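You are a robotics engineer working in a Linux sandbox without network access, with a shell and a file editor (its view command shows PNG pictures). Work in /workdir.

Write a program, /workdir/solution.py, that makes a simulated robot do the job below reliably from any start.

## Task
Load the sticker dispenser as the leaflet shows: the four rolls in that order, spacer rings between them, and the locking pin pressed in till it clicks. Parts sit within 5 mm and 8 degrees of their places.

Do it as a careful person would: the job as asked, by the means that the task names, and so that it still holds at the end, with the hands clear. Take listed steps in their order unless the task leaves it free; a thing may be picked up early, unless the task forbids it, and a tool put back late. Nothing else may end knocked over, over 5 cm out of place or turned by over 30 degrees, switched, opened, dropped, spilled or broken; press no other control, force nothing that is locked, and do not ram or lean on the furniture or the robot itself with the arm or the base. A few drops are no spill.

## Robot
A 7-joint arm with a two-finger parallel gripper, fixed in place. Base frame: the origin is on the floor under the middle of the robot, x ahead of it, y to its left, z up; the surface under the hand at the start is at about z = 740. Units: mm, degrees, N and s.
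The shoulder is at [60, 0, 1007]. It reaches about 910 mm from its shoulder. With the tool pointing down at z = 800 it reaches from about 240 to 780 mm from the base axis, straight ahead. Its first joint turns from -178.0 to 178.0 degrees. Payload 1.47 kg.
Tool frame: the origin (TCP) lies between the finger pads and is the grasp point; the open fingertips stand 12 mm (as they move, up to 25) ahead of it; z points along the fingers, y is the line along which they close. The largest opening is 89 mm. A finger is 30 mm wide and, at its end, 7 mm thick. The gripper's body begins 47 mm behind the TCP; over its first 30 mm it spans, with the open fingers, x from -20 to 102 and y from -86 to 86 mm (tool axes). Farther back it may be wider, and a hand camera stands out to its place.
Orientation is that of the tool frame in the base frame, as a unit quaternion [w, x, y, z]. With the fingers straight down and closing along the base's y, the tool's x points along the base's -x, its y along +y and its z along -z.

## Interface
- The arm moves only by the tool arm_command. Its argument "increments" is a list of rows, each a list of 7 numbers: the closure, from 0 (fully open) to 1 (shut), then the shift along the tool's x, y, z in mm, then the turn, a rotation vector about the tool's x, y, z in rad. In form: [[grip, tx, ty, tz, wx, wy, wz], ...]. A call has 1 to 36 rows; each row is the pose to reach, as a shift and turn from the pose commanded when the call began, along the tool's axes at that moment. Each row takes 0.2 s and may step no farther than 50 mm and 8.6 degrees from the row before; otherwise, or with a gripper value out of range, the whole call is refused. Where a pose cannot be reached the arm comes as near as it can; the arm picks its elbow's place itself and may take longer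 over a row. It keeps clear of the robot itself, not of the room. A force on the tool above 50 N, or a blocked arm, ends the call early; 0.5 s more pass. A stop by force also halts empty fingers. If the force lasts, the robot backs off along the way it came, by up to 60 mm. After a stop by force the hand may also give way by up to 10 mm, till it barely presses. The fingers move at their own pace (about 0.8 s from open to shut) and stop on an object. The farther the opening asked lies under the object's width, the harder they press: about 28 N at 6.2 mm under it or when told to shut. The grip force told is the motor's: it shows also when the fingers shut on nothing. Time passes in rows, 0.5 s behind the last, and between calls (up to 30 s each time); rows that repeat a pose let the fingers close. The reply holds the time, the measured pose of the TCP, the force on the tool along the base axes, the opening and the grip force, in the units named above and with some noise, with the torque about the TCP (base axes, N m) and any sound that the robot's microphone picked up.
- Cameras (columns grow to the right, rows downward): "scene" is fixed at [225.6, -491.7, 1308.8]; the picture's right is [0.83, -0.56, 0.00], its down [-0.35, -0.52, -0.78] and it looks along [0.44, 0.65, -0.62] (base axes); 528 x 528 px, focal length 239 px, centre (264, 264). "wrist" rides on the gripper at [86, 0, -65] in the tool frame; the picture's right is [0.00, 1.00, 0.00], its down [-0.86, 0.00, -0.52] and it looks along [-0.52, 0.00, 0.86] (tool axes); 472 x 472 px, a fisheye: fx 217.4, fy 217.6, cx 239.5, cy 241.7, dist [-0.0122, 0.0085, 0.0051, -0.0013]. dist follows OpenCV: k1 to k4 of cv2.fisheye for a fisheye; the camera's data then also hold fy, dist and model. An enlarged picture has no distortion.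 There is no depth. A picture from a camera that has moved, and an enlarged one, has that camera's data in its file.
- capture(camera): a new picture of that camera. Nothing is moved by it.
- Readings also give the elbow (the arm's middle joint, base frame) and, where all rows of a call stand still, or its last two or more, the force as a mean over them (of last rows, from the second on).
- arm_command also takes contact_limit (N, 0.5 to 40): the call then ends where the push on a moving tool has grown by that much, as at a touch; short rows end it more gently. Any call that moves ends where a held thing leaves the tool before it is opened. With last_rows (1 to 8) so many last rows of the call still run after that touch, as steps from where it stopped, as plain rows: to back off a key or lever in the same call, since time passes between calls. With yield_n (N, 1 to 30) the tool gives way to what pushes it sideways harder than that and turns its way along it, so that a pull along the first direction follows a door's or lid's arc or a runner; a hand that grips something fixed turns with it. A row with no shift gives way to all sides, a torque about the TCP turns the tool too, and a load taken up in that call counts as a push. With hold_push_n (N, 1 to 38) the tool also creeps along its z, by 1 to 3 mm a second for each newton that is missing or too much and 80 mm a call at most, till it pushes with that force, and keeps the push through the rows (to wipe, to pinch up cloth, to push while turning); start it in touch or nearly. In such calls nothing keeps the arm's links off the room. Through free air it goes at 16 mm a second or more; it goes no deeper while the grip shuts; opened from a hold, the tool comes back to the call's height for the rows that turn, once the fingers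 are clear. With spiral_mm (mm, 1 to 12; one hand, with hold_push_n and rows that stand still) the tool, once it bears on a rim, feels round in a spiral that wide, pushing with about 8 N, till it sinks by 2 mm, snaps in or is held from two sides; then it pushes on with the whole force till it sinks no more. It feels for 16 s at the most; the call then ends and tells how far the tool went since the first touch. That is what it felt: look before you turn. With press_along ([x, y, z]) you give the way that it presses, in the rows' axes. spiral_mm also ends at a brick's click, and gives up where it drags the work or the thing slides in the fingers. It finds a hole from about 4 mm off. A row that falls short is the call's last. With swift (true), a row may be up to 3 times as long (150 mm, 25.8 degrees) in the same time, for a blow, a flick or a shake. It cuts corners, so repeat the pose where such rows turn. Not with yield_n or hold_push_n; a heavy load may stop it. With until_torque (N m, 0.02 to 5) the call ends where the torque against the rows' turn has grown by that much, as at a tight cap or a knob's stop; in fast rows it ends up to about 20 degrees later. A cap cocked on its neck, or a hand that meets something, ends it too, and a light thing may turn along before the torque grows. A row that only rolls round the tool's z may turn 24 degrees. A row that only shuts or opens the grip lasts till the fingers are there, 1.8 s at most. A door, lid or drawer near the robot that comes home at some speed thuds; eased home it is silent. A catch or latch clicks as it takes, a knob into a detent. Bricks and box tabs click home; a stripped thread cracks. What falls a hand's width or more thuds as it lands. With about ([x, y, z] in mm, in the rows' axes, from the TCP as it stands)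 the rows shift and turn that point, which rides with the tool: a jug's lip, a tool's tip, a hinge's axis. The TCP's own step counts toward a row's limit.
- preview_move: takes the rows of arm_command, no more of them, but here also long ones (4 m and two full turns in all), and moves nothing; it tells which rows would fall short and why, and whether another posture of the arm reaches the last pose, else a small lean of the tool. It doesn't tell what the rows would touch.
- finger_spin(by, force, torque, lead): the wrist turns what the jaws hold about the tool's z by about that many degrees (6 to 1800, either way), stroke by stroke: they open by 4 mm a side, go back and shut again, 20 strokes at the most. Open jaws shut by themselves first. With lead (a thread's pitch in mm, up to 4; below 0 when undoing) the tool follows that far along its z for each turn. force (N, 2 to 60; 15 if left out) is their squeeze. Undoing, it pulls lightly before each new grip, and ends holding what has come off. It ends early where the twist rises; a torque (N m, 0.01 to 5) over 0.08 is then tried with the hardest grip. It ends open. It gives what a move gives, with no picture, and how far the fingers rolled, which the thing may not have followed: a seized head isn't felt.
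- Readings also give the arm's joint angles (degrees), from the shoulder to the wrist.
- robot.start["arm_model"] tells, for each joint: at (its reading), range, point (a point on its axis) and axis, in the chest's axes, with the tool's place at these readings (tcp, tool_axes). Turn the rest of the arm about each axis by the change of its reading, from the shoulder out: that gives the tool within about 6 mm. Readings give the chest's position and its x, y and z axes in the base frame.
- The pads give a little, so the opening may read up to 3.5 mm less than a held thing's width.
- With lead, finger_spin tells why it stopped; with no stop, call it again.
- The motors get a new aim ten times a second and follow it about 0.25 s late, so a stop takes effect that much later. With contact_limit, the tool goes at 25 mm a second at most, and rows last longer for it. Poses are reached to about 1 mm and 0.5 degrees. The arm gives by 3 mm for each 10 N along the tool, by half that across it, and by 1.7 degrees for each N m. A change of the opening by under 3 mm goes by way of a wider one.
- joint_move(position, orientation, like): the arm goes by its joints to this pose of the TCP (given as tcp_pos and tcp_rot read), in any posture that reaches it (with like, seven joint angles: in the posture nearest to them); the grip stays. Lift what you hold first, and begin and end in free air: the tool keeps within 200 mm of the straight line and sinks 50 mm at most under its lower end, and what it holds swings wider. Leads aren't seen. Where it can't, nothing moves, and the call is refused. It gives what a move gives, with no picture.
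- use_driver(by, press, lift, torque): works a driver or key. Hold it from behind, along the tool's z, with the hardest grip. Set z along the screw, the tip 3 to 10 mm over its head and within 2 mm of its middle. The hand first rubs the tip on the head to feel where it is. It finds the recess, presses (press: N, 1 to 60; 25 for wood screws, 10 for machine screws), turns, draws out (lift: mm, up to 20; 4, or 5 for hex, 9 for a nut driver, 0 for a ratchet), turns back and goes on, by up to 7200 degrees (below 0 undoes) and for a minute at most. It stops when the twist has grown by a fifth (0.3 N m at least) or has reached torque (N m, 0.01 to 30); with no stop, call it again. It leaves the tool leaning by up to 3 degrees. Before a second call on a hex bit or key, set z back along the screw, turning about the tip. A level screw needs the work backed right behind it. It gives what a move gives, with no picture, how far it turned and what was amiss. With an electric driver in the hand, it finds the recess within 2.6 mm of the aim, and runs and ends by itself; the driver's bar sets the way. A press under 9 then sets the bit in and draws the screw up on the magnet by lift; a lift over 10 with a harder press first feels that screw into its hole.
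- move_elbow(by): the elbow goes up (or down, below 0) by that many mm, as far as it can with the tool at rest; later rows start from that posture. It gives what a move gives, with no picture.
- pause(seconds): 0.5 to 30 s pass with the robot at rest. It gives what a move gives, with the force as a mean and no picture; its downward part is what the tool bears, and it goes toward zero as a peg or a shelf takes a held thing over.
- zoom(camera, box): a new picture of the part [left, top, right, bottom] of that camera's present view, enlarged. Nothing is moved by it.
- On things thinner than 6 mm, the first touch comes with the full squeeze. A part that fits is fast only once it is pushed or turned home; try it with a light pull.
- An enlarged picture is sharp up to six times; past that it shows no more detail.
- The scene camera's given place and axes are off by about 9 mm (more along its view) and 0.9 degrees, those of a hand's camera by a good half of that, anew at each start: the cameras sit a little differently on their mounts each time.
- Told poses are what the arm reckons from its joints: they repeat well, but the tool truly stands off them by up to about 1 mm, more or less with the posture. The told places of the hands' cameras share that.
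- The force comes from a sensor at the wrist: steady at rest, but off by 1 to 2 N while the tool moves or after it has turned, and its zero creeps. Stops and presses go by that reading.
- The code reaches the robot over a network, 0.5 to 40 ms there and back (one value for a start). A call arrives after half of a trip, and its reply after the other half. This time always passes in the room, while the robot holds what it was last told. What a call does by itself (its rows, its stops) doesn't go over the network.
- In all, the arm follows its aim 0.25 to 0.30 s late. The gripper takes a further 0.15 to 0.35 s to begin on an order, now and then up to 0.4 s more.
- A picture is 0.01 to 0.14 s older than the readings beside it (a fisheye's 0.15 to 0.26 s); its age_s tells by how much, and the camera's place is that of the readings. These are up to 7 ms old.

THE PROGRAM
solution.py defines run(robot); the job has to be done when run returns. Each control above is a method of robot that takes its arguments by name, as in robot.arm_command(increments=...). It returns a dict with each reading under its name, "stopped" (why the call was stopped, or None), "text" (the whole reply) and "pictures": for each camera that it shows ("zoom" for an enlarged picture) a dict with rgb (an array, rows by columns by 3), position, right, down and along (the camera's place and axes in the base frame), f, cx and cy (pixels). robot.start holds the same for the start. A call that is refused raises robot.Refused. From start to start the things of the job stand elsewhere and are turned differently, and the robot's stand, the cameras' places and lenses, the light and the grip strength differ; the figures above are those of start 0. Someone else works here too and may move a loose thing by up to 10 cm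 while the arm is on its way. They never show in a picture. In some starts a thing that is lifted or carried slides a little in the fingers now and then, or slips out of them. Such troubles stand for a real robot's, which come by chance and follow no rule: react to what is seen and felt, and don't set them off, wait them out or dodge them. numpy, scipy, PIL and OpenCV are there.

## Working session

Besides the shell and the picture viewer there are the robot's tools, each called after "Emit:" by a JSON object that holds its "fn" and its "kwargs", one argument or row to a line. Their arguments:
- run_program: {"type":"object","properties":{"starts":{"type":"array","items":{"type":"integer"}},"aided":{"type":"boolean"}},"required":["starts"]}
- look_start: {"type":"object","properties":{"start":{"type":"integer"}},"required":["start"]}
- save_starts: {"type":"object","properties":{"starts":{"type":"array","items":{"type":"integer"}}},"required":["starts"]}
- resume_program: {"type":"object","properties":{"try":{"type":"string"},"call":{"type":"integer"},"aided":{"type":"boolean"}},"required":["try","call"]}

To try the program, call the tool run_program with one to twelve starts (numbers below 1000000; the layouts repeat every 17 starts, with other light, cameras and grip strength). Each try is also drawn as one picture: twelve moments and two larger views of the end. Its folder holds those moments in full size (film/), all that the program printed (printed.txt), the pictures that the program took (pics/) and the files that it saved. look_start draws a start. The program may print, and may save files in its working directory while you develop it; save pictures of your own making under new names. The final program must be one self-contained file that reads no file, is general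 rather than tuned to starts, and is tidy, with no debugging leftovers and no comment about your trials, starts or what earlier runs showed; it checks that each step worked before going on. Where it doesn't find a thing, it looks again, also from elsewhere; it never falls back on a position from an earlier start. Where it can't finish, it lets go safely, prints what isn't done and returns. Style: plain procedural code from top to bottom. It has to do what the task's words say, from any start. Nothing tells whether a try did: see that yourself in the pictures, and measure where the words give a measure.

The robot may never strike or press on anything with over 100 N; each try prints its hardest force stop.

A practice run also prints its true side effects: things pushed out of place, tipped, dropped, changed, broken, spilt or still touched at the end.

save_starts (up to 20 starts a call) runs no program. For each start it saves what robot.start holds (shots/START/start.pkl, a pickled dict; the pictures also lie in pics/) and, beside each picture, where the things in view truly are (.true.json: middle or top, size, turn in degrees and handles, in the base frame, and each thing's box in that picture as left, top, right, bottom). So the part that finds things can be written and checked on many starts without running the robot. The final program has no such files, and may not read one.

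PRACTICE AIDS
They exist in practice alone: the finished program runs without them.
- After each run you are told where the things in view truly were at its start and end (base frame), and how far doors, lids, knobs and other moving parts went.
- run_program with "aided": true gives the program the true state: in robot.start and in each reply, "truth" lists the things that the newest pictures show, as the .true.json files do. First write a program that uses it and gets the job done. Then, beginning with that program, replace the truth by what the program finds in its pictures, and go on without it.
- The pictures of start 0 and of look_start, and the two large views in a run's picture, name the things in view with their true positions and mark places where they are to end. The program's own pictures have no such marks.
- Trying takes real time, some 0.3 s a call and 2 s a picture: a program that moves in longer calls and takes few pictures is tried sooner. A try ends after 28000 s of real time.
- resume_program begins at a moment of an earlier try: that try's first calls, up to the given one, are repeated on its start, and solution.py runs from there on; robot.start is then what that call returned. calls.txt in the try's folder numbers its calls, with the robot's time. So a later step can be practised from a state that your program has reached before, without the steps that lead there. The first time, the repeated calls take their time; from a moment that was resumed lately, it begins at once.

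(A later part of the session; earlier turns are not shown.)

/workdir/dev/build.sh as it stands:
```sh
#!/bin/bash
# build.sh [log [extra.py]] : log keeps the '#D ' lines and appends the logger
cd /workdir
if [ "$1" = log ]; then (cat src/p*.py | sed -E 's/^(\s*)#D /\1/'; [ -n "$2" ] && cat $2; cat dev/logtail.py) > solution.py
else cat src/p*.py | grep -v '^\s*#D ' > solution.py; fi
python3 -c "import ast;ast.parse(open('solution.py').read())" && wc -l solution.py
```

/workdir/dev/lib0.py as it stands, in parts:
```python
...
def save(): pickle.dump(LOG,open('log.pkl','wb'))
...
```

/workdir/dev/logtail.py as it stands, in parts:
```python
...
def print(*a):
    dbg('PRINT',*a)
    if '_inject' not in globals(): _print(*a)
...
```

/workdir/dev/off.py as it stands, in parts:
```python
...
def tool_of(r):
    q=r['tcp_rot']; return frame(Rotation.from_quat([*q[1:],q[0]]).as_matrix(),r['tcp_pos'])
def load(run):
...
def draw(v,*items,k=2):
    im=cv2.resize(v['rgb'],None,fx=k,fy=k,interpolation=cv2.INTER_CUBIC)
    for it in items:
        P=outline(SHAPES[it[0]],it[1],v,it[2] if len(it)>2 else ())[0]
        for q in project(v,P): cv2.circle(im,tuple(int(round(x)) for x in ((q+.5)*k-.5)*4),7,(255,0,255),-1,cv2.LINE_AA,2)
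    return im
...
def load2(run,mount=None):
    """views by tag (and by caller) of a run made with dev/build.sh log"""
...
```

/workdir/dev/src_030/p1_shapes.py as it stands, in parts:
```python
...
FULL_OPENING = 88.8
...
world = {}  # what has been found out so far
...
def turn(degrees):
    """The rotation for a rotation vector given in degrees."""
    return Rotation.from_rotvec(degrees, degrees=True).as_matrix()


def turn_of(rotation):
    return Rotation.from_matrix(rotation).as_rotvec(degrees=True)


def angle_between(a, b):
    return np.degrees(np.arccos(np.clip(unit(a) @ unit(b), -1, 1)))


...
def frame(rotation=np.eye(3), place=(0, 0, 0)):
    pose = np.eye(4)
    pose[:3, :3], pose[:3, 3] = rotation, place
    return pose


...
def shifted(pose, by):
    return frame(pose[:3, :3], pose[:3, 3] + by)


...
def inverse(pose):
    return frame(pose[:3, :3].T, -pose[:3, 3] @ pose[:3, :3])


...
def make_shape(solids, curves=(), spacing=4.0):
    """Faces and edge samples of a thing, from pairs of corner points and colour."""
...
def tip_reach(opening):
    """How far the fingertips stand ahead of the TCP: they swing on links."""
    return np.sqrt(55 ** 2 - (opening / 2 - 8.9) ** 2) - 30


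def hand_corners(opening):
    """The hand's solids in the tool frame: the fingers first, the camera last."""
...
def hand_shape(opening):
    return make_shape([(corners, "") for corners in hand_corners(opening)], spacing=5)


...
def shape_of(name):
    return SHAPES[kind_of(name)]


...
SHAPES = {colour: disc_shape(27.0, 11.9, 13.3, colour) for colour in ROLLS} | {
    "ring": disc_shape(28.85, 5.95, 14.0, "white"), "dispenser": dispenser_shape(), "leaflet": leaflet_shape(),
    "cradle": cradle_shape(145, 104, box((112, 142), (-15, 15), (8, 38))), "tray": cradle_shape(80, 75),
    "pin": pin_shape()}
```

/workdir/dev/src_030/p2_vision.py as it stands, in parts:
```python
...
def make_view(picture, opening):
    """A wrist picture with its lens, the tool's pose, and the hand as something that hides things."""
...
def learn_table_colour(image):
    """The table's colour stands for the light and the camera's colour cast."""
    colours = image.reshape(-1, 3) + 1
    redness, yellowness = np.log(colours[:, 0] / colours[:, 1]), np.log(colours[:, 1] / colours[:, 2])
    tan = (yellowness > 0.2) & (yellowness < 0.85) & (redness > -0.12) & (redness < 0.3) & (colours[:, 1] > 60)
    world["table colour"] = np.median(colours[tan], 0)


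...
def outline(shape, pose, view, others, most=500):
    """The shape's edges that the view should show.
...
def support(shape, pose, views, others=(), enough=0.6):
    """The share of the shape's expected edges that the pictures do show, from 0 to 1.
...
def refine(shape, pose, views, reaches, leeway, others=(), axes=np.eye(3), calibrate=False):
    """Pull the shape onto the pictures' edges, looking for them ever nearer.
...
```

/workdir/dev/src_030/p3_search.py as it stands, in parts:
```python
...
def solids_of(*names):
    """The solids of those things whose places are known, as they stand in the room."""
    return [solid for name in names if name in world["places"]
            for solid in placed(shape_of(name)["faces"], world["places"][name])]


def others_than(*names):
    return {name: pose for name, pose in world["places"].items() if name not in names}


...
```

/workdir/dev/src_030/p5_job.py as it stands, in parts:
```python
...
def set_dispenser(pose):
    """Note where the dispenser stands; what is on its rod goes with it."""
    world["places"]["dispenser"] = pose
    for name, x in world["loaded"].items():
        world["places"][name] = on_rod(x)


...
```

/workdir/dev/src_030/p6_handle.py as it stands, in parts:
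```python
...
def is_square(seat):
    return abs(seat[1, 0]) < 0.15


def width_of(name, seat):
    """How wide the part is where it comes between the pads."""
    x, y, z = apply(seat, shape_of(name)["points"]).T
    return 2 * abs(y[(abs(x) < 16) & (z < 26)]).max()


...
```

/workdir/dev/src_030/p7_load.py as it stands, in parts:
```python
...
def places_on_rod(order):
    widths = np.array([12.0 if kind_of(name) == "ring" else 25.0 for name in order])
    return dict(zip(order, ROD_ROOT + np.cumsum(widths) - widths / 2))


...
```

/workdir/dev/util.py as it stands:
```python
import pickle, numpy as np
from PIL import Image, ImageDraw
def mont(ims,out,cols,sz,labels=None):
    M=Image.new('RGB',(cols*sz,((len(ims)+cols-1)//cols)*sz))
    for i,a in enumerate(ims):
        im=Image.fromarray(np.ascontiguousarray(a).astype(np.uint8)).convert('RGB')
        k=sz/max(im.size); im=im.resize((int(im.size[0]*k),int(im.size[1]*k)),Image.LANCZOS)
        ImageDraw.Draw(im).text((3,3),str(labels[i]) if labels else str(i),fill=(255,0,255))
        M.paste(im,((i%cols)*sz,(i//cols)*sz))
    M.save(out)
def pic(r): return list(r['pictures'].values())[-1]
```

```bash
cd /workdir && cat > /tmp/fo3.py <<'E'
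exec(open('/workdir/dev/off.py').read())
V=load2('031_start148'); L=world['log']
views=V['calibrate']; p0=views[0]['e']['places']['dispenser']
told=world['told mount']
m=L[31]['mount']; p=L[31]['places']['dispenser']; world['mount']=m
ims=[cv2.resize(draw(v,('dispenser',p),k=2),(630,630)) for v in views]
Image.fromarray(np.vstack([np.hstack(ims[:3]),np.hstack(ims[3:]+[ims[0]*0])])).save('/tmp/fo.png')
for z0,lee in (740,0.3),(740,5),(743.5,0.3),(746,0.3),(737,.3):
    world['mount']=told
    q=refine(SHAPES['dispenser'],shifted(p0,Z*(z0-p0[2,3])),views,(25, 18, 12, 8, 5, 3, 2, 1.5, 1, 1), (10, 10, lee, 0, 0, 3), calibrate=True)
    print(z0,lee,q[:3,3],world['mount'][:3,3],turn_of(told[:3,:3].T@world['mount'][:3,:3]),np.array([support(SHAPES['dispenser'],q,[v]) for v in views]))
E
python3 /tmp/fo3.py
```

```text
740 0.3 [ 581.91 -381.08  740.73] [ 86.67   6.24 -66.41] [ 0.41 -0.14  0.06] [0.86 0.86 0.63 0.8  0.72]
740 5 [ 581.94 -380.7   743.47] [ 87.4    6.18 -68.69] [ 0.27 -0.14  0.28] [0.82 0.89 0.89 0.81 0.74]
743.5 0.3 [ 581.94 -380.7   743.5 ] [ 87.41   6.17 -68.73] [ 0.27 -0.14  0.28] [0.82 0.88 0.89 0.8  0.73]
746 0.3 [ 581.88 -380.34  745.57] [ 88.08   5.76 -70.7 ] [ 0.2  -0.08  0.33] [0.85 0.89 0.91 0.84 0.45]
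737 0.3 [ 581.86 -381.88  737.28] [ 86.45   6.97 -63.12] [ 0.4  -0.18 -0.19] [0.81 0.87 0.61 0.62 0.28]
```

View /tmp/fo.png

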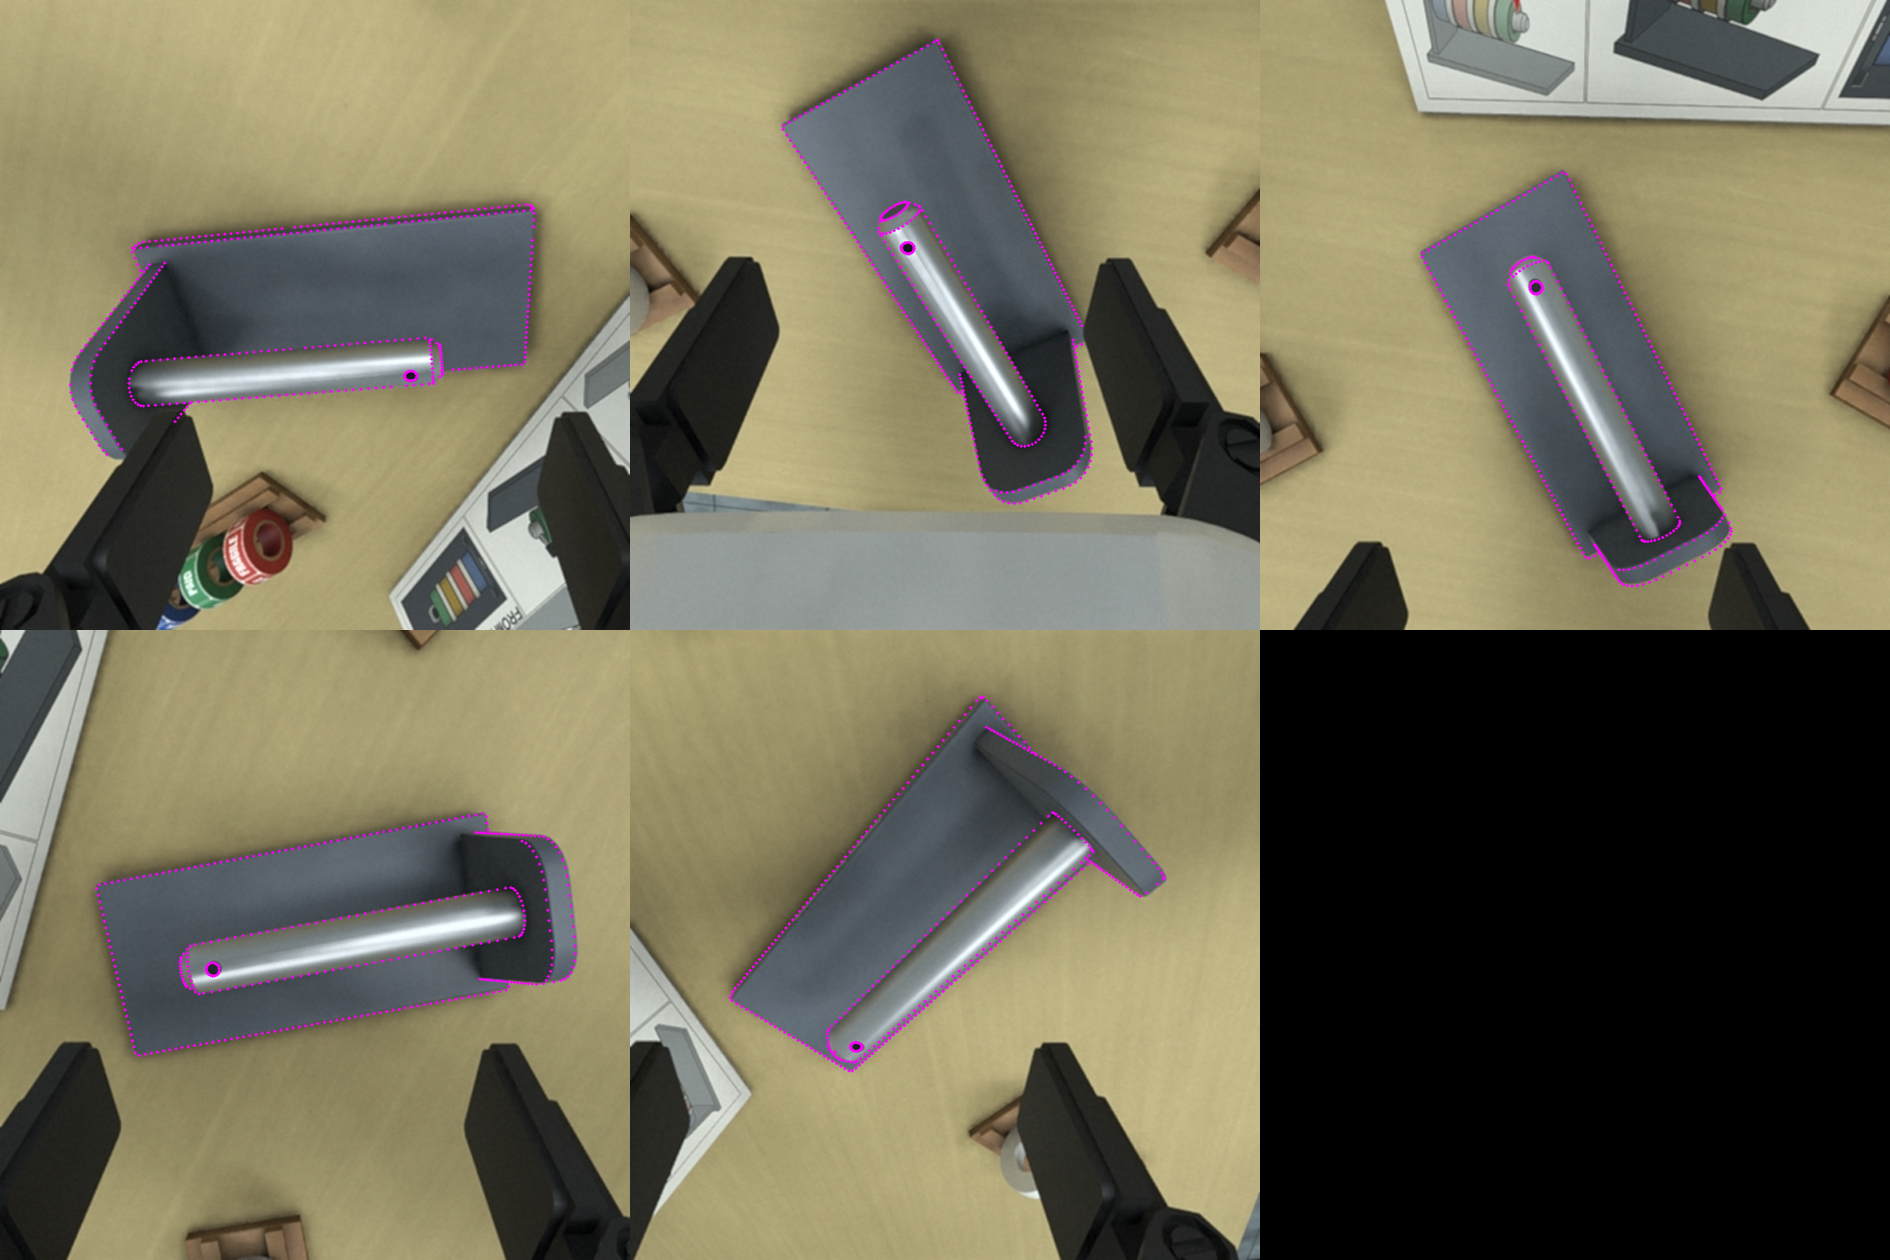

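```bash
cd /workdir && cat runs/030_start148/pics/021_zoom.json; echo; cat runs/030_start148/pics/000_wrist.json; echo; cat dev/meas.py; cat dev/ed.py; cat dev/util.py | head -40
```

```text
{"position": [642.5, -256.3, 1000.4], "right": [0.9698, -0.2439, -0.0035], "down": [-0.2071, -0.8306, 0.517], "along": [-0.129, -0.5006, -0.8561], "f": 327.4, "cx": 295.7, "cy": 245.4, "age_s": 0.173}
{"position": [300.5, 64.0, 1171.8], "right": [-0.0041, 1.0, 0.0046], "down": [0.855, 0.0012, 0.5185], "along": [0.5185, 0.0061, -0.855], "f": 217.4, "cx": 239.5, "cy": 241.7, "fy": 217.6, "dist": [-0.0122, 0.0085, 0.0051, -0.0013], "model": "fisheye", "age_s": 0.162}
import sys,numpy as np
# per line: start | dispenser x y yaw | blue, ring, red, ring, yellow, ring, green as x y yaw | pin x y   (all discs z 814, pin z 831 checked by eye)
W=np.array([25,12,25,12,25,12,25.]); want=-102+np.cumsum(W)-W/2
for l in sys.stdin:
    if not l.strip(): continue
    v=[float(t) for t in l.split()]; s,d,P,pin=v[0],v[1:4],np.reshape(v[4:25],(7,3)),np.array(v[25:27])
    a=np.radians(d[2]); R=np.array([[np.cos(a),np.sin(a)],[-np.sin(a),np.cos(a)]])
    q=(P[:,:2]-d[:2])@R.T; q[1::2]=q[1::2][np.argsort(q[1::2,0])]; p=R@(pin-d[:2])
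    ang=abs((P[:,2]-d[2])%180-90).max()
    print(int(s),'worst off place %.1f mm'%np.hypot(q[:,0]-want,q[:,1]).max(),'worst turn %.0f deg'%ang,'pin off hole %.1f'%np.hypot(p[0]-42,p[1]))
def sub(f,a,b):
    f='/workdir/src/'+f; s=open(f).read(); assert s.count(a)==1,(f,a,s.count(a)); open(f,'w').write(s.replace(a,b))
def fn(f,name,new):
    """replace a top-level function"""
    import re
    f='/workdir/src/'+f; s=open(f).read(); a=s.index('def %s('%name); m=re.search(r'\n\n\n(?=\S)',s[a:])
    b=a+m.start() if m else len(s.rstrip('\n'))
    open(f,'w').write(s[:a]+new.strip('\n')+s[b:] if new else s[:a]+s[b+3:])
import pickle, numpy as np
from PIL import Image, ImageDraw
def mont(ims,out,cols,sz,labels=None):
    M=Image.new('RGB',(cols*sz,((len(ims)+cols-1)//cols)*sz))
    for i,a in enumerate(ims):
        im=Image.fromarray(np.ascontiguousarray(a).astype(np.uint8)).convert('RGB')
        k=sz/max(im.size); im=im.resize((int(im.size[0]*k),int(im.size[1]*k)),Image.LANCZOS)
        ImageDraw.Draw(im).text((3,3),str(labels[i]) if labels else str(i),fill=(255,0,255))
        M.paste(im,((i%cols)*sz,(i//cols)*sz))
    M.save(out)
def pic(r): return list(r['pictures'].values())[-1]
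```

```bash
cd /workdir && cat > dev/cal.py <<'E'
# calibration variants, offline
exec(open('/workdir/dev/off.py').read())
from multiprocessing import Pool
def fingers(opening):
    hc=hand_corners(opening); sh=make_shape([(hc[0],''),(hc[3],'')],spacing=1.5)
    keep=sh['edges'][:,0,2]>tip_reach(opening)-28
    return sh|{'edges':sh['edges'][keep],'colours':sh['colours'][keep]}
def load3(run,tags):
    D=pickle.load(open(f'/workdir/runs/{run}/log2.pkl','rb')); world.clear()
    world.update({'told mount':D['told'],'mount':D['told'],'table':740.,'places':{},'table colour':D['table colour']})
    files=sorted((f for f in glob.glob(f'/workdir/runs/{run}/pics/*.png') if '/000_' not in f),key=lambda f:int(os.path.basename(f).split('_')[0]))
    V={}; world['log']=D['log']
    for e in D['log']:
        for k,p in e['pics'].items():
            if e['call'] not in('capture','zoom'): continue
            f=files.pop(0); tag=e['stack'][1]
            if tag in tags and len(V.get(tag,[]))<tags[tag]:
                p=dict(p); p['rgb']=np.array(Image.open(f).convert('RGB'))
                v=make_view(p,e['opening']); v.update(rgb=p['rgb'],e=e,n=e['n']); V.setdefault(tag,[]).append(v)
    return V
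ALL=[os.path.basename(os.path.dirname(f)) for f in sorted(glob.glob('/workdir/runs/0*/log2.pkl')) if f.split('/')[3]>='022']
E
cat > /tmp/c1.py <<'E'
exec(open('/workdir/dev/cal.py').read())
def job(run):
    V=load3(run,{'calibrate':5,'survey':5})
    if 'calibrate' not in V: return None
    views=V['calibrate']; world['mount']=world['log'][-1]['mount']
    out=[]
    for v in views:
        sh=fingers(FULL_OPENING); v=v|{'hand':[]}
        fit=refine(sh,v['tool'],[v],(6,4,3,2,1.5,1),(5,5,5,0,0,0),axes=v['tool'][:3,:3])
        out.append(np.r_[(inverse(v['tool'])@fit)[:3,3],support(sh,fit,[v],enough=.01),len(outline(sh,fit,v,())[0])])
    out=np.array(out)
    p0=views[0]['e']['places']['dispenser']; world['mount']=world['told mount']
    q=refine(SHAPES['dispenser'],shifted(p0,Z*(740-p0[2,3])),views,(25, 18, 12, 8, 5, 3, 2, 1.5, 1, 1), (10, 10, 5, 0, 0, 3), calibrate=True)
    return run,out[:,2],out[:,3],out[:,4].astype(int),round(q[2,3]-740,1)
with Pool(2) as p: R=[r for r in p.map(job,ALL) if r]
for r in R: print(*r)
E
python3 /tmp/c1.py
```

```text
022_start37 [-1.49 -1.67 -1.73 -1.26 -1.72] [0.74 0.75 0.57 0.65 0.82] [135 150 124 150 144] -0.9
022_start43 [-1.44 -1.44 -1.67 -1.42 -1.4 ] [0.82 0.77 0.65 0.74 0.69] [107 139  98 140 133] 0.4
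022_start57 [-2.4  -2.41 -2.47 -2.35 -2.43] [0.73 0.76 0.78 0.79 0.8 ] [144 148 114 147 122] -1.1
022_start59 [-1.17 -1.27 -1.29 -1.24 -1.24] [0.78 0.71 0.7  0.73 0.7 ] [122 150  95 144 131] 0.8
022_start61 [-0.85 -0.75 -0.83 -0.76 -0.73] [0.78 0.76 0.57 0.66 0.71] [122 150 108 150 129] 0.2
022_start64 [-0.95 -1.02 -1.06 -1.   -0.97] [0.7  0.78 0.68 0.67 0.73] [116 138  74 139 118] -0.1
022_start65 [-2.14 -1.13 -1.45 -1.1  -2.16] [0.67 0.69 0.55 0.71 0.65] [130 150 125 150 129] -2.3
022_start66 [-1.14 -1.21 -1.27 -1.18 -1.14] [0.72 0.65 0.64 0.72 0.82] [125 146  95 146 127] -1.0
023_start68 [-1.48 -1.47 -1.55 -1.48 -1.43] [0.87 0.76 0.57 0.79 0.75] [116 147 118 148 134] 0.3
023_start69 [-1.25 -1.17 -1.37 -1.24 -1.24] [0.73 0.78 0.71 0.7  0.72] [104 129  89 129 120] 0.7
023_start70 [-1.36 -1.38 -1.43 -1.37 -1.4 ] [0.68 0.74 0.73 0.74 0.86] [130 141  92 139 103] 0.1
023_start71 [-1.41 -1.48 -1.52 -1.41 -1.55] [0.77 0.74 0.7  0.65 0.75] [120 150 100 150 137] 0.0
023_start72 [-1.35 -1.35 -1.43 -1.33 -1.36] [0.72 0.78 0.7  0.72 0.76] [ 89 118  78 116 111] 0.5
023_start74 [-1.98 -1.99 -2.09 -2.05 -2.04] [0.69 0.69 0.65 0.73 0.76] [130 149 100 147 128] -0.6
023_start75 [-1.5  -1.48 -1.57 -1.32 -1.63] [0.74 0.79 0.8  0.76 0.81] [142 150 120 150 145] -0.7
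023_start81 [-1.08 -1.22 -1.25 -1.17 -1.18] [0.72 0.71 0.66 0.74 0.75] [125 144 107 143 120] -0.9
023_start83 [-1.11 -1.2  -1.23 -1.19 -1.21] [0.76 0.77 0.66 0.7  0.84] [143 144 114 142 111] -0.2
023_start84 [-2.02 -2.07 -2.3  -1.86 -2.03] [0.71 0.66 0.71 0.65 0.7 ] [104 146  64 114 100] 1.1
024_start100 [-1.26 -1.29 -1.34 -1.24 -1.3 ] [0.72 0.71 0.63 0.72 0.84] [131 146 120 144 119] 0.5
024_start86 [-1.19 -1.24 -1.33 -1.18 -1.25] [0.72 0.74 0.62 0.7  0.83] [138 146 101 146 122] 1.3
024_start90 [-1.17 -1.19 -1.21 -1.1  -1.15] [0.87 0.71 0.63 0.77 0.72] [126 150 126 148 141] 2.5
024_start92 [-1.42 -1.41 -1.43 -1.38 -1.46] [0.89 0.75 0.72 0.75 0.69] [136 150 102 150 142] 0.2
024_start93 [-1.75 -1.8  -1.84 -1.77 -1.75] [0.75 0.72 0.7  0.75 0.74] [117 150 100 142 134] 1.7
024_start94 [-0.95 -0.93 -1.   -0.88 -0.97] [0.85 0.74 0.72 0.71 0.69] [129 150 103 150 146] 0.4
024_start95 [-1.13 -1.15 -1.15 -1.09 -1.08] [0.79 0.72 0.63 0.72 0.76] [122 147 116 146 119] 0.6
024_start96 [-1.13 -1.13 -1.3  -1.04 -1.14] [0.78 0.75 0.62 0.73 0.73] [100 120  90 119  92] 1.2
024_start97 [-1.6  -1.69 -1.67 -1.63 -1.59] [0.75 0.68 0.68 0.74 0.8 ] [136 150 125 150 146] 1.8
024_start99 [-1.44 -1.56 -1.59 -0.7  -1.45] [0.78 0.78 0.56 0.5  0.86] [139 150 112 150 133] 2.7
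025_start102 [-1.04 -0.98 -1.06 -1.   -1.  ] [0.78 0.69 0.63 0.72 0.78] [126 146 111 144 109] -0.6
025_start103 [-1.23 -1.3  -1.32 -1.28 -1.31] [0.77 0.81 0.64 0.66 0.8 ] [128 142  98 141 120] 1.0
025_start110 [-0.74 -0.69 -0.8  -0.76 -0.7 ] [0.81 0.69 0.64 0.78 0.78] [125 150 107 148 138] 1.8
025_start111 [-1.06 -1.   -1.02 -0.95 -1.06] [0.76 0.76 0.64 0.7  0.75] [122 146  95 146 126] 0.1
026_start112 [-1.01 -1.03 -1.11 -1.03 -1.02] [0.76 0.71 0.67 0.76 0.85] [113 138 104 137 114] 0.1
026_start113 [-1.39 -1.39 -1.45 -1.39 -1.39] [0.86 0.72 0.63 0.79 0.8 ] [107 141 111 143 119] -0.1
026_start114 [-0.1  -0.21 -0.22 -0.1  -0.09] [0.77 0.71 0.78 0.77 0.8 ] [134 150 114 150 150] -0.0
026_start115 [-1.04 -1.07 -1.07 -1.   -0.39] [0.8  0.75 0.7  0.71 0.54] [125 150 108 150 140] 0.8
029_start134 [-0.63 -0.88 -0.95 -0.86  1.06] [0.71 0.66 0.72 0.71 0.62] [136 146  83 146 128] -1.3
029_start143 [-1.53 -1.51 -1.61 -1.53 -1.26] [0.73 0.71 0.76 0.7  0.71] [136 150 109 150 136] 0.7
031_start148 [2.21 2.12 2.08 2.19 2.17] [0.68 0.67 0.69 0.73 0.85] [147 150 114 148 127] 3.5
```

```bash
cd /workdir && cat > /tmp/c2.py <<'E'
exec(open('/workdir/dev/cal.py').read())
# fingertip heights of low grips, with or without a touch
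for run in ALL:
    L=pickle.load(open(f'/workdir/runs/{run}/log2.pkl','rb'))['log']
    for e in L:
        if e['call']=='arm_command' and 'feel' in e['stack'] and 'close_on' in e['stack']:
            t=tool_of(e); low=(hand_shape(round(e['grip_width']))['points']@t[2,:3]).min()+t[2,3]
            if (low<743.5 or e['stopped']) and (run!='031_start148' or e['n']<400): print(run,e['n'],'w',e['grip_width'],'lean %.0f'%np.degrees(np.arccos(-t[2,2])),'low %.1f'%low,e['wrist_force'],'STOP' if e['stopped'] else '', 'r %.0f'%np.hypot(*t[:2,3]))
E
python3 /tmp/c2.py 2>&1 | tail -90
```

```text
023_start69 314 w 34.9 lean 35 low 742.1 [0.4, 0.4, 0.2]  r 585
023_start69 316 w 34.9 lean 36 low 742.2 [-0.2, 0.0, 0.0]  r 584
023_start75 461 w 34.4 lean 34 low 742.4 [-0.1, 0.2, 0.2]  r 520
023_start83 364 w 35.2 lean 34 low 742.6 [0.2, 0.0, 0.1]  r 603
024_start100 270 w 34.8 lean 34 low 741.9 [0.4, -0.3, 0.6] STOP r 607
024_start100 271 w 34.8 lean 34 low 741.9 [0.0, -0.2, 0.4]  r 607
024_start92 265 w 34.3 lean 35 low 742.2 [0.0, 0.3, 0.0]  r 531
024_start94 386 w 41.2 lean 29 low 741.9 [0.8, -0.1, 0.2]  r 796
024_start94 409 w 34.5 lean 34 low 742.0 [-0.3, -0.2, 0.1]  r 520
024_start95 268 w 34.7 lean 34 low 741.9 [0.0, -0.2, 0.3]  r 516
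024_start96 272 w 34.4 lean 34 low 742.6 [0.1, -0.1, 0.0]  r 598
026_start112 445 w 34.4 lean 34 low 742.1 [0.3, -0.2, -0.3]  r 518
026_start113 427 w 33.9 lean 34 low 742.1 [0.3, 0.2, 0.1]  r 604
026_start114 318 w 75.1 lean 35 low 753.9 [0.4, 0.6, 1.0] STOP r 706
026_start114 319 w 75.1 lean 35 low 754.2 [-0.3, 0.4, 1.1] STOP r 707
026_start114 345 w 74.7 lean 55 low 785.2 [-0.7, -2.3, -0.1] STOP r 684
026_start114 346 w 74.7 lean 55 low 784.4 [-0.1, -1.6, -0.6] STOP r 686
026_start114 362 w 74.7 lean 55 low 767.0 [0.2, -0.7, 0.1] STOP r 700
026_start114 363 w 74.7 lean 55 low 766.8 [0.0, -0.2, -0.4] STOP r 700
026_start114 411 w 74.7 lean 5 low 753.6 [-0.2, -0.5, 0.6] STOP r 708
026_start114 412 w 75.1 lean 5 low 753.5 [-0.3, 0.0, 1.1] STOP r 709
026_start114 436 w 74.7 lean 5 low 754.0 [0.1, -0.8, 1.0] STOP r 708
026_start114 437 w 75.1 lean 5 low 753.8 [-0.5, 0.2, 1.1] STOP r 708
029_start134 294 w 34.7 lean 8 low 742.9 [0.0, -0.3, -0.2]  r 596
029_start143 292 w 34.9 lean 34 low 742.4 [0.0, -0.1, 0.2] STOP r 516
029_start143 293 w 34.9 lean 34 low 742.5 [0.0, 0.1, 0.1]  r 516
031_start148 284 w 33.8 lean 34 low 747.2 [-0.3, -0.5, 0.8] STOP r 821
031_start148 285 w 33.8 lean 34 low 747.2 [-0.3, 0.1, 0.9] STOP r 822
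031_start148 303 w 34.6 lean 45 low 747.2 [-1.0, 0.7, 2.1] STOP r 820
031_start148 304 w 34.6 lean 45 low 747.2 [0.1, 0.4, 2.3] STOP r 820
031_start148 341 w 33.8 lean 28 low 746.8 [-0.4, 0.0, 0.2] STOP r 818
031_start148 342 w 33.8 lean 28 low 746.7 [0.4, -0.3, 0.8] STOP r 819
031_start148 358 w 39.2 lean 28 low 746.8 [-0.3, 0.8, 0.4] STOP r 828
031_start148 359 w 39.2 lean 28 low 746.8 [-0.2, -0.7, 0.5] STOP r 828
031_start148 395 w 34.6 lean 28 low 746.7 [0.4, -0.1, 1.0] STOP r 814
031_start148 396 w 34.6 lean 28 low 746.6 [0.3, 0.2, 0.1] STOP r 815
```

```bash
cd /workdir && grep -n "#D" src/p6*.py src/p7*.py | cut -c1-220; grep -h "held " runs/02[3-9]*/mylog.txt | head -5; cat > /tmp/c3.py <<'E'
exec(open('/workdir/dev/cal.py').read())
sl=[];dw=[]
for run in ALL:
    L=pickle.load(open(f'/workdir/runs/{run}/log2.pkl','rb'))['log']
    prev=None
    for i,e in enumerate(L):
        h=e['held']
        if h and prev is None:
            first=h; dw.append((round(L[i-1]['grip_width']-width_of(*h),1),h[0],is_square(h[1]),run,e['n']))
        if prev is not None and not h:
            d=prev[1][:3,3]-first[1][:3,3]
            if np.linalg.norm(d)>2.5: sl.append((run,e['n'],prev[0],round(first[1][2,3],1),d))
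        prev=h
for s in sl: print(*s)
dw.sort(); print(len(dw)); print(*dw[-14:],sep='\n')
E
python3 /tmp/c3.py
```

```text
src/p6_handle.py:112:                #D dbg('grip', name, k, seat[:3, 0], seat[:3, 3], width, approach, spare, float(angle_between(grasp[:3, 2], -Z)), shifts[-1:])
src/p6_handle.py:153:    #D dbg('refit', name, share, shift, angle_between(pose[:3, 0], fit[:3, 0]))
src/p6_handle.py:214:        #D dbg('held', name, share, axes.T @ (fit - pose)[:3, 3], axes.T @ turn_of(turn_onto(pose[:3, 0], fit[:3, 0])))
src/p7_load.py:71:    #D dbg('on rod', name, share, score, place, x)
src/p7_load.py:226:        #D dbg('press', float(short), arm["force"], arm["clicked"])
[43] held blue 0.90628815 [ 0.14 -0.71 -1.99] [-0.   -0.83 -0.06]
[43] held blue 0.88928264 [ 0.2  -0.7  -2.06] [-0.   -0.99 -0.07]
[46] held blue 0.85382485 [-0.22  0.16  0.12] [ 0.   -0.02  0.01]
[46] held blue 0.77368134 [-0.36  0.17  0.09] [ 0.    1.2  -0.09]
[81] held ring 1 0.9460349 [-0.16 -0.71  0.51] [ 0.    0.19 -0.09]
023_start75 130 red 2.0 [ 0.59 -0.49 11.52]
023_start75 474 pin 20.0 [ 0.95  1.05 -2.35]
023_start84 348 pin 8.0 [-6.39  0.45  4.3 ]
024_start90 273 green 6.0 [ 0.32  0.36 -2.72]
024_start92 279 pin 20.0 [ 2.67  0.53 -2.06]
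024_start93 320 pin 8.0 [-7.49  0.46  4.02]
024_start96 290 pin 20.0 [ 1.37 -0.62 -3.16]
024_start97 266 pin 8.0 [-7.69 -0.22  5.17]
025_start102 255 blue 2.0 [-4.   -0.49  0.36]
025_start111 172 ring 1 2.0 [ 1.76 -0.68 -1.8 ]
025_start111 316 red 2.0 [ 1.25 -1.05 -2.56]
025_start111 409 ring 2 0.9 [ 1.38 -0.69 -2.2 ]
025_start111 437 yellow 10.0 [ 0.03 -1.07 13.69]
026_start113 296 ring 3 2.0 [-1.13  1.03 -2.67]
026_start114 519 ring 2 -0.2 [ 0.96 -0.05 -4.51]
026_start114 809 pin 8.0 [-7.84 -0.14  6.1 ]
026_start115 48 blue 2.0 [-21.02   0.01   0.41]
029_start134 105 red 2.0 [ 2.2  -0.26 12.83]
352
(np.float64(0.3), 'pin', np.True_, '023_start83', 367)
(np.float64(0.3), 'pin', np.True_, '024_start92', 267)
(np.float64(0.3), 'pin', np.True_, '024_start97', 254)
(np.float64(0.3), 'pin', np.True_, '024_start99', 257)
(np.float64(0.3), 'pin', np.True_, '026_start112', 447)
(np.float64(0.3), 'pin', np.True_, '026_start115', 466)
(np.float64(0.3), 'pin', np.True_, '029_start134', 296)
(np.float64(0.3), 'ring 1', np.True_, '026_start113', 78)
(np.float64(0.4), 'blue', np.True_, '026_start115', 40)
(np.float64(0.4), 'pin', np.True_, '026_start114', 770)
(np.float64(0.4), 'ring 2', np.True_, '026_start114', 455)
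(np.float64(0.6), 'pin', np.True_, '023_start75', 464)
(np.float64(0.6), 'pin', np.True_, '024_start100', 273)
(np.float64(2.2), 'blue', np.True_, '031_start148', 44)
```

```bash
cd /workdir && ls runs/030_start153/pics | tail -12 | tr '\n' ' '; python3 - <<'E'
from PIL import Image
import glob,os
fs=sorted(glob.glob('runs/030_start153/pics/*zoom.png'),key=lambda f:int(os.path.basename(f).split('_')[0]))
sel=[fs[-1],fs[-2],fs[-5]]
im=Image.new('RGB',(1920,640))
for i,f in enumerate(sel): im.paste(Image.open(f).convert('RGB').resize((640,640),Image.LANCZOS),(640*i,0))
im.save('/tmp/m153.png')
E
python3 - <<'E'
import json,glob
T=json.load(open(glob.glob('/workdir/shots/0/pics/*scene.true.json')[0]))
T=T if isinstance(T,list) else T['things']
for t in T: print(t)
E
```

```text
339_zoom.json 339_zoom.png 345_zoom.json 345_zoom.png 346_zoom.json 346_zoom.png 350_zoom.json 350_zoom.png 351_zoom.json 351_zoom.png 360_zoom.json 360_zoom.png {'name': 'sticker dispenser', 'centre': [555.0, 69.0, 794.0], 'size': [240.0, 110.0, 109.0], 'yaw': -112.0, 'tilt': 0, 'foot_top_z': [740.0, 849.0], 'box': [230, 230, 272, 298]}
{'name': 'blue sticker roll', 'centre': [442.0, -248.0, 775.0], 'size': [54.0, 54.0, 25.0], 'yaw': -180.0, 'tilt': 90, 'foot_top_z': [748.0, 802.0], 'box': [266, 336, 289, 360]}
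{'name': 'spacer ring', 'centre': [559.0, 404.0, 777.0], 'size': [58.0, 58.0, 12.0], 'yaw': 27.0, 'tilt': 90, 'foot_top_z': [748.0, 806.0], 'box': [204, 218, 214, 231]}
{'name': 'red sticker roll', 'centre': [441.0, -128.0, 775.0], 'size': [54.0, 54.0, 25.0], 'yaw': -180.0, 'tilt': 90, 'foot_top_z': [748.0, 802.0], 'box': [241, 306, 261, 327]}
{'name': 'spacer ring', 'centre': [584.0, 355.0, 777.0], 'size': [58.0, 58.0, 12.0], 'yaw': 27.0, 'tilt': 90, 'foot_top_z': [748.0, 806.0], 'box': [214, 221, 224, 234]}
{'name': 'yellow sticker roll', 'centre': [443.0, -308.0, 775.0], 'size': [54.0, 54.0, 25.0], 'yaw': -180.0, 'tilt': 90, 'foot_top_z': [748.0, 802.0], 'box': [281, 354, 305, 380]}
{'name': 'spacer ring', 'centre': [609.0, 306.0, 777.0], 'size': [58.0, 58.0, 12.0], 'yaw': 27.0, 'tilt': 90, 'foot_top_z': [748.0, 806.0], 'box': [224, 224, 235, 238]}
{'name': 'green sticker roll', 'centre': [442.0, -188.0, 775.0], 'size': [54.0, 54.0, 25.0], 'yaw': -180.0, 'tilt': 90, 'foot_top_z': [748.0, 802.0], 'box': [252, 320, 274, 342]}
{'name': 'locking pin', 'centre': [443.0, -365.0, 782.0], 'size': [18.0, 18.0, 63.0], 'yaw': -90.0, 'tilt': 0, 'foot_top_z': [751.0, 814.0], 'box': [307, 375, 316, 389]}
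```

View /tmp/m153.png

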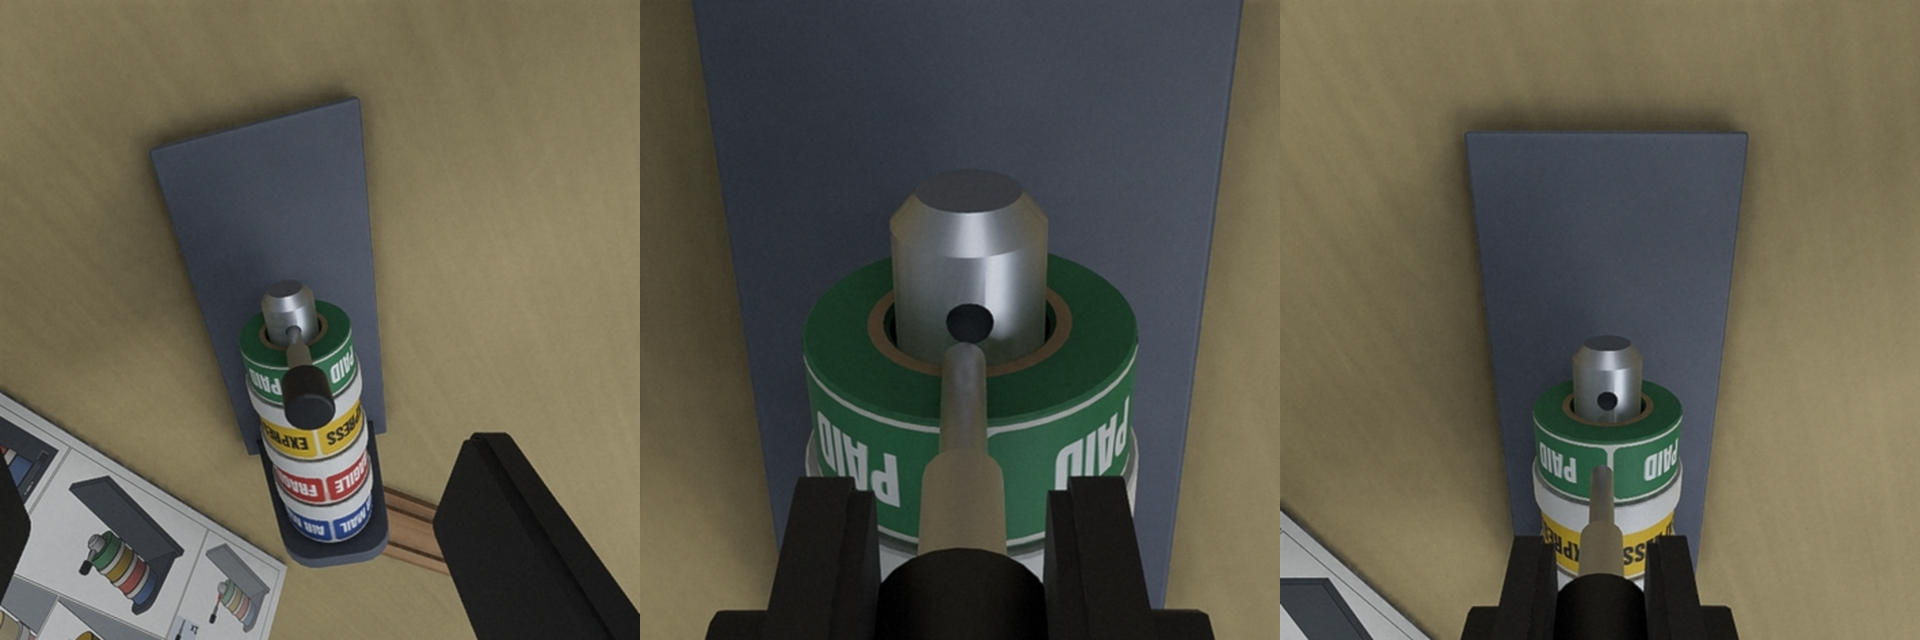

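```bash
cd /workdir && python3 - <<'E'
from PIL import Image
import glob,os
a=Image.open('runs/030_start153/film.png'); print(a.size)
fs=sorted(glob.glob('runs/030_start153/pics/*.png'),key=lambda f:int(os.path.basename(f).split('_')[0]))
im=Image.new('RGB',(1900,800))
im.paste(a.crop((760,600,1160,1000)).resize((800,800),Image.LANCZOS),(0,0))
im.paste(Image.open('runs/030_start153/pics/360_zoom.png').convert('RGB').crop((150,190,330,440)).resize((576,800),Image.LANCZOS),(820,0))
im.save('/tmp/m153.png')
E
cat > /tmp/sq.py <<'E'
exec(open('/workdir/dev/off.py').read())
import json
# fit each disc freely in the last picture of the loaded rod and give its angle to the rod
def pv(run,f,opening=88.8):
    p=json.load(open(f'/workdir/runs/{run}/pics/{f}.json')); p['rgb']=np.array(Image.open(f'/workdir/runs/{run}/pics/{f}.png').convert('RGB'))
    v=make_view(p,opening); v['rgb']=p['rgb']; return v
told=frame(Rotation.from_matrix(np.array([[0,-.856,-.517],[1,0,0],[0,-.517,.856]])).as_matrix(),(86,0,-64.6))
world.update({'told mount':told,'mount':told,'table':740.,'places':{},'loaded':{}})
run='030_start153'
fs=sorted((os.path.basename(f)[:-4] for f in glob.glob(f'/workdir/runs/{run}/pics/*.png')),key=lambda f:int(f.split('_')[0]))
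learn_table_colour(pv(run,[f for f in fs if 'wrist' in f][3])['image'])
views=[pv(run,f) for f in fs if 'zoom' in f][:5]
d=refine(SHAPES['dispenser'],frame(turn(Z*-112),(555,69,740)),views,(25,18,12,8,5,3,2,1.5,1,1),(10,10,.3,0,0,3),calibrate=True)
order=['blue','ring 1','red','ring 2','yellow','ring 3','green']; world['loaded']=places_on_rod(order); set_dispenser(d)
v=pv(run,'360_zoom')
for n in order:
    p=shifted(world['places'][n],-1.3*Z)
    f=refine(shape_of(n),p,[v],(3,2,1.5,1),(3,1,1,0,20,20),solids_of(*others_than(n)),p[:3,:3])
    print(n,round(angle_between(f[:3,0],d[:3,0]),1),(inverse(p)@f)[:3,3],round(support(shape_of(n),f,[v],solids_of(*others_than(n)),.01),2))
E
python3 /tmp/sq.py
```

```text
(1280, 1000)
blue 0.0 [0. 0. 0.] 0.0
ring 1 1.9 [0.47 0.13 0.17] 1.0
red 0.0 [0. 0. 0.] 0.0
ring 2 1.1 [0.76 0.06 0.2 ] 1.0
yellow 0.0 [0. 0. 0.] 0.0
ring 3 1.6 [0.55 0.22 0.2 ] 0.9
green 0.6 [ 1.    0.17 -0.07] 0.76
```

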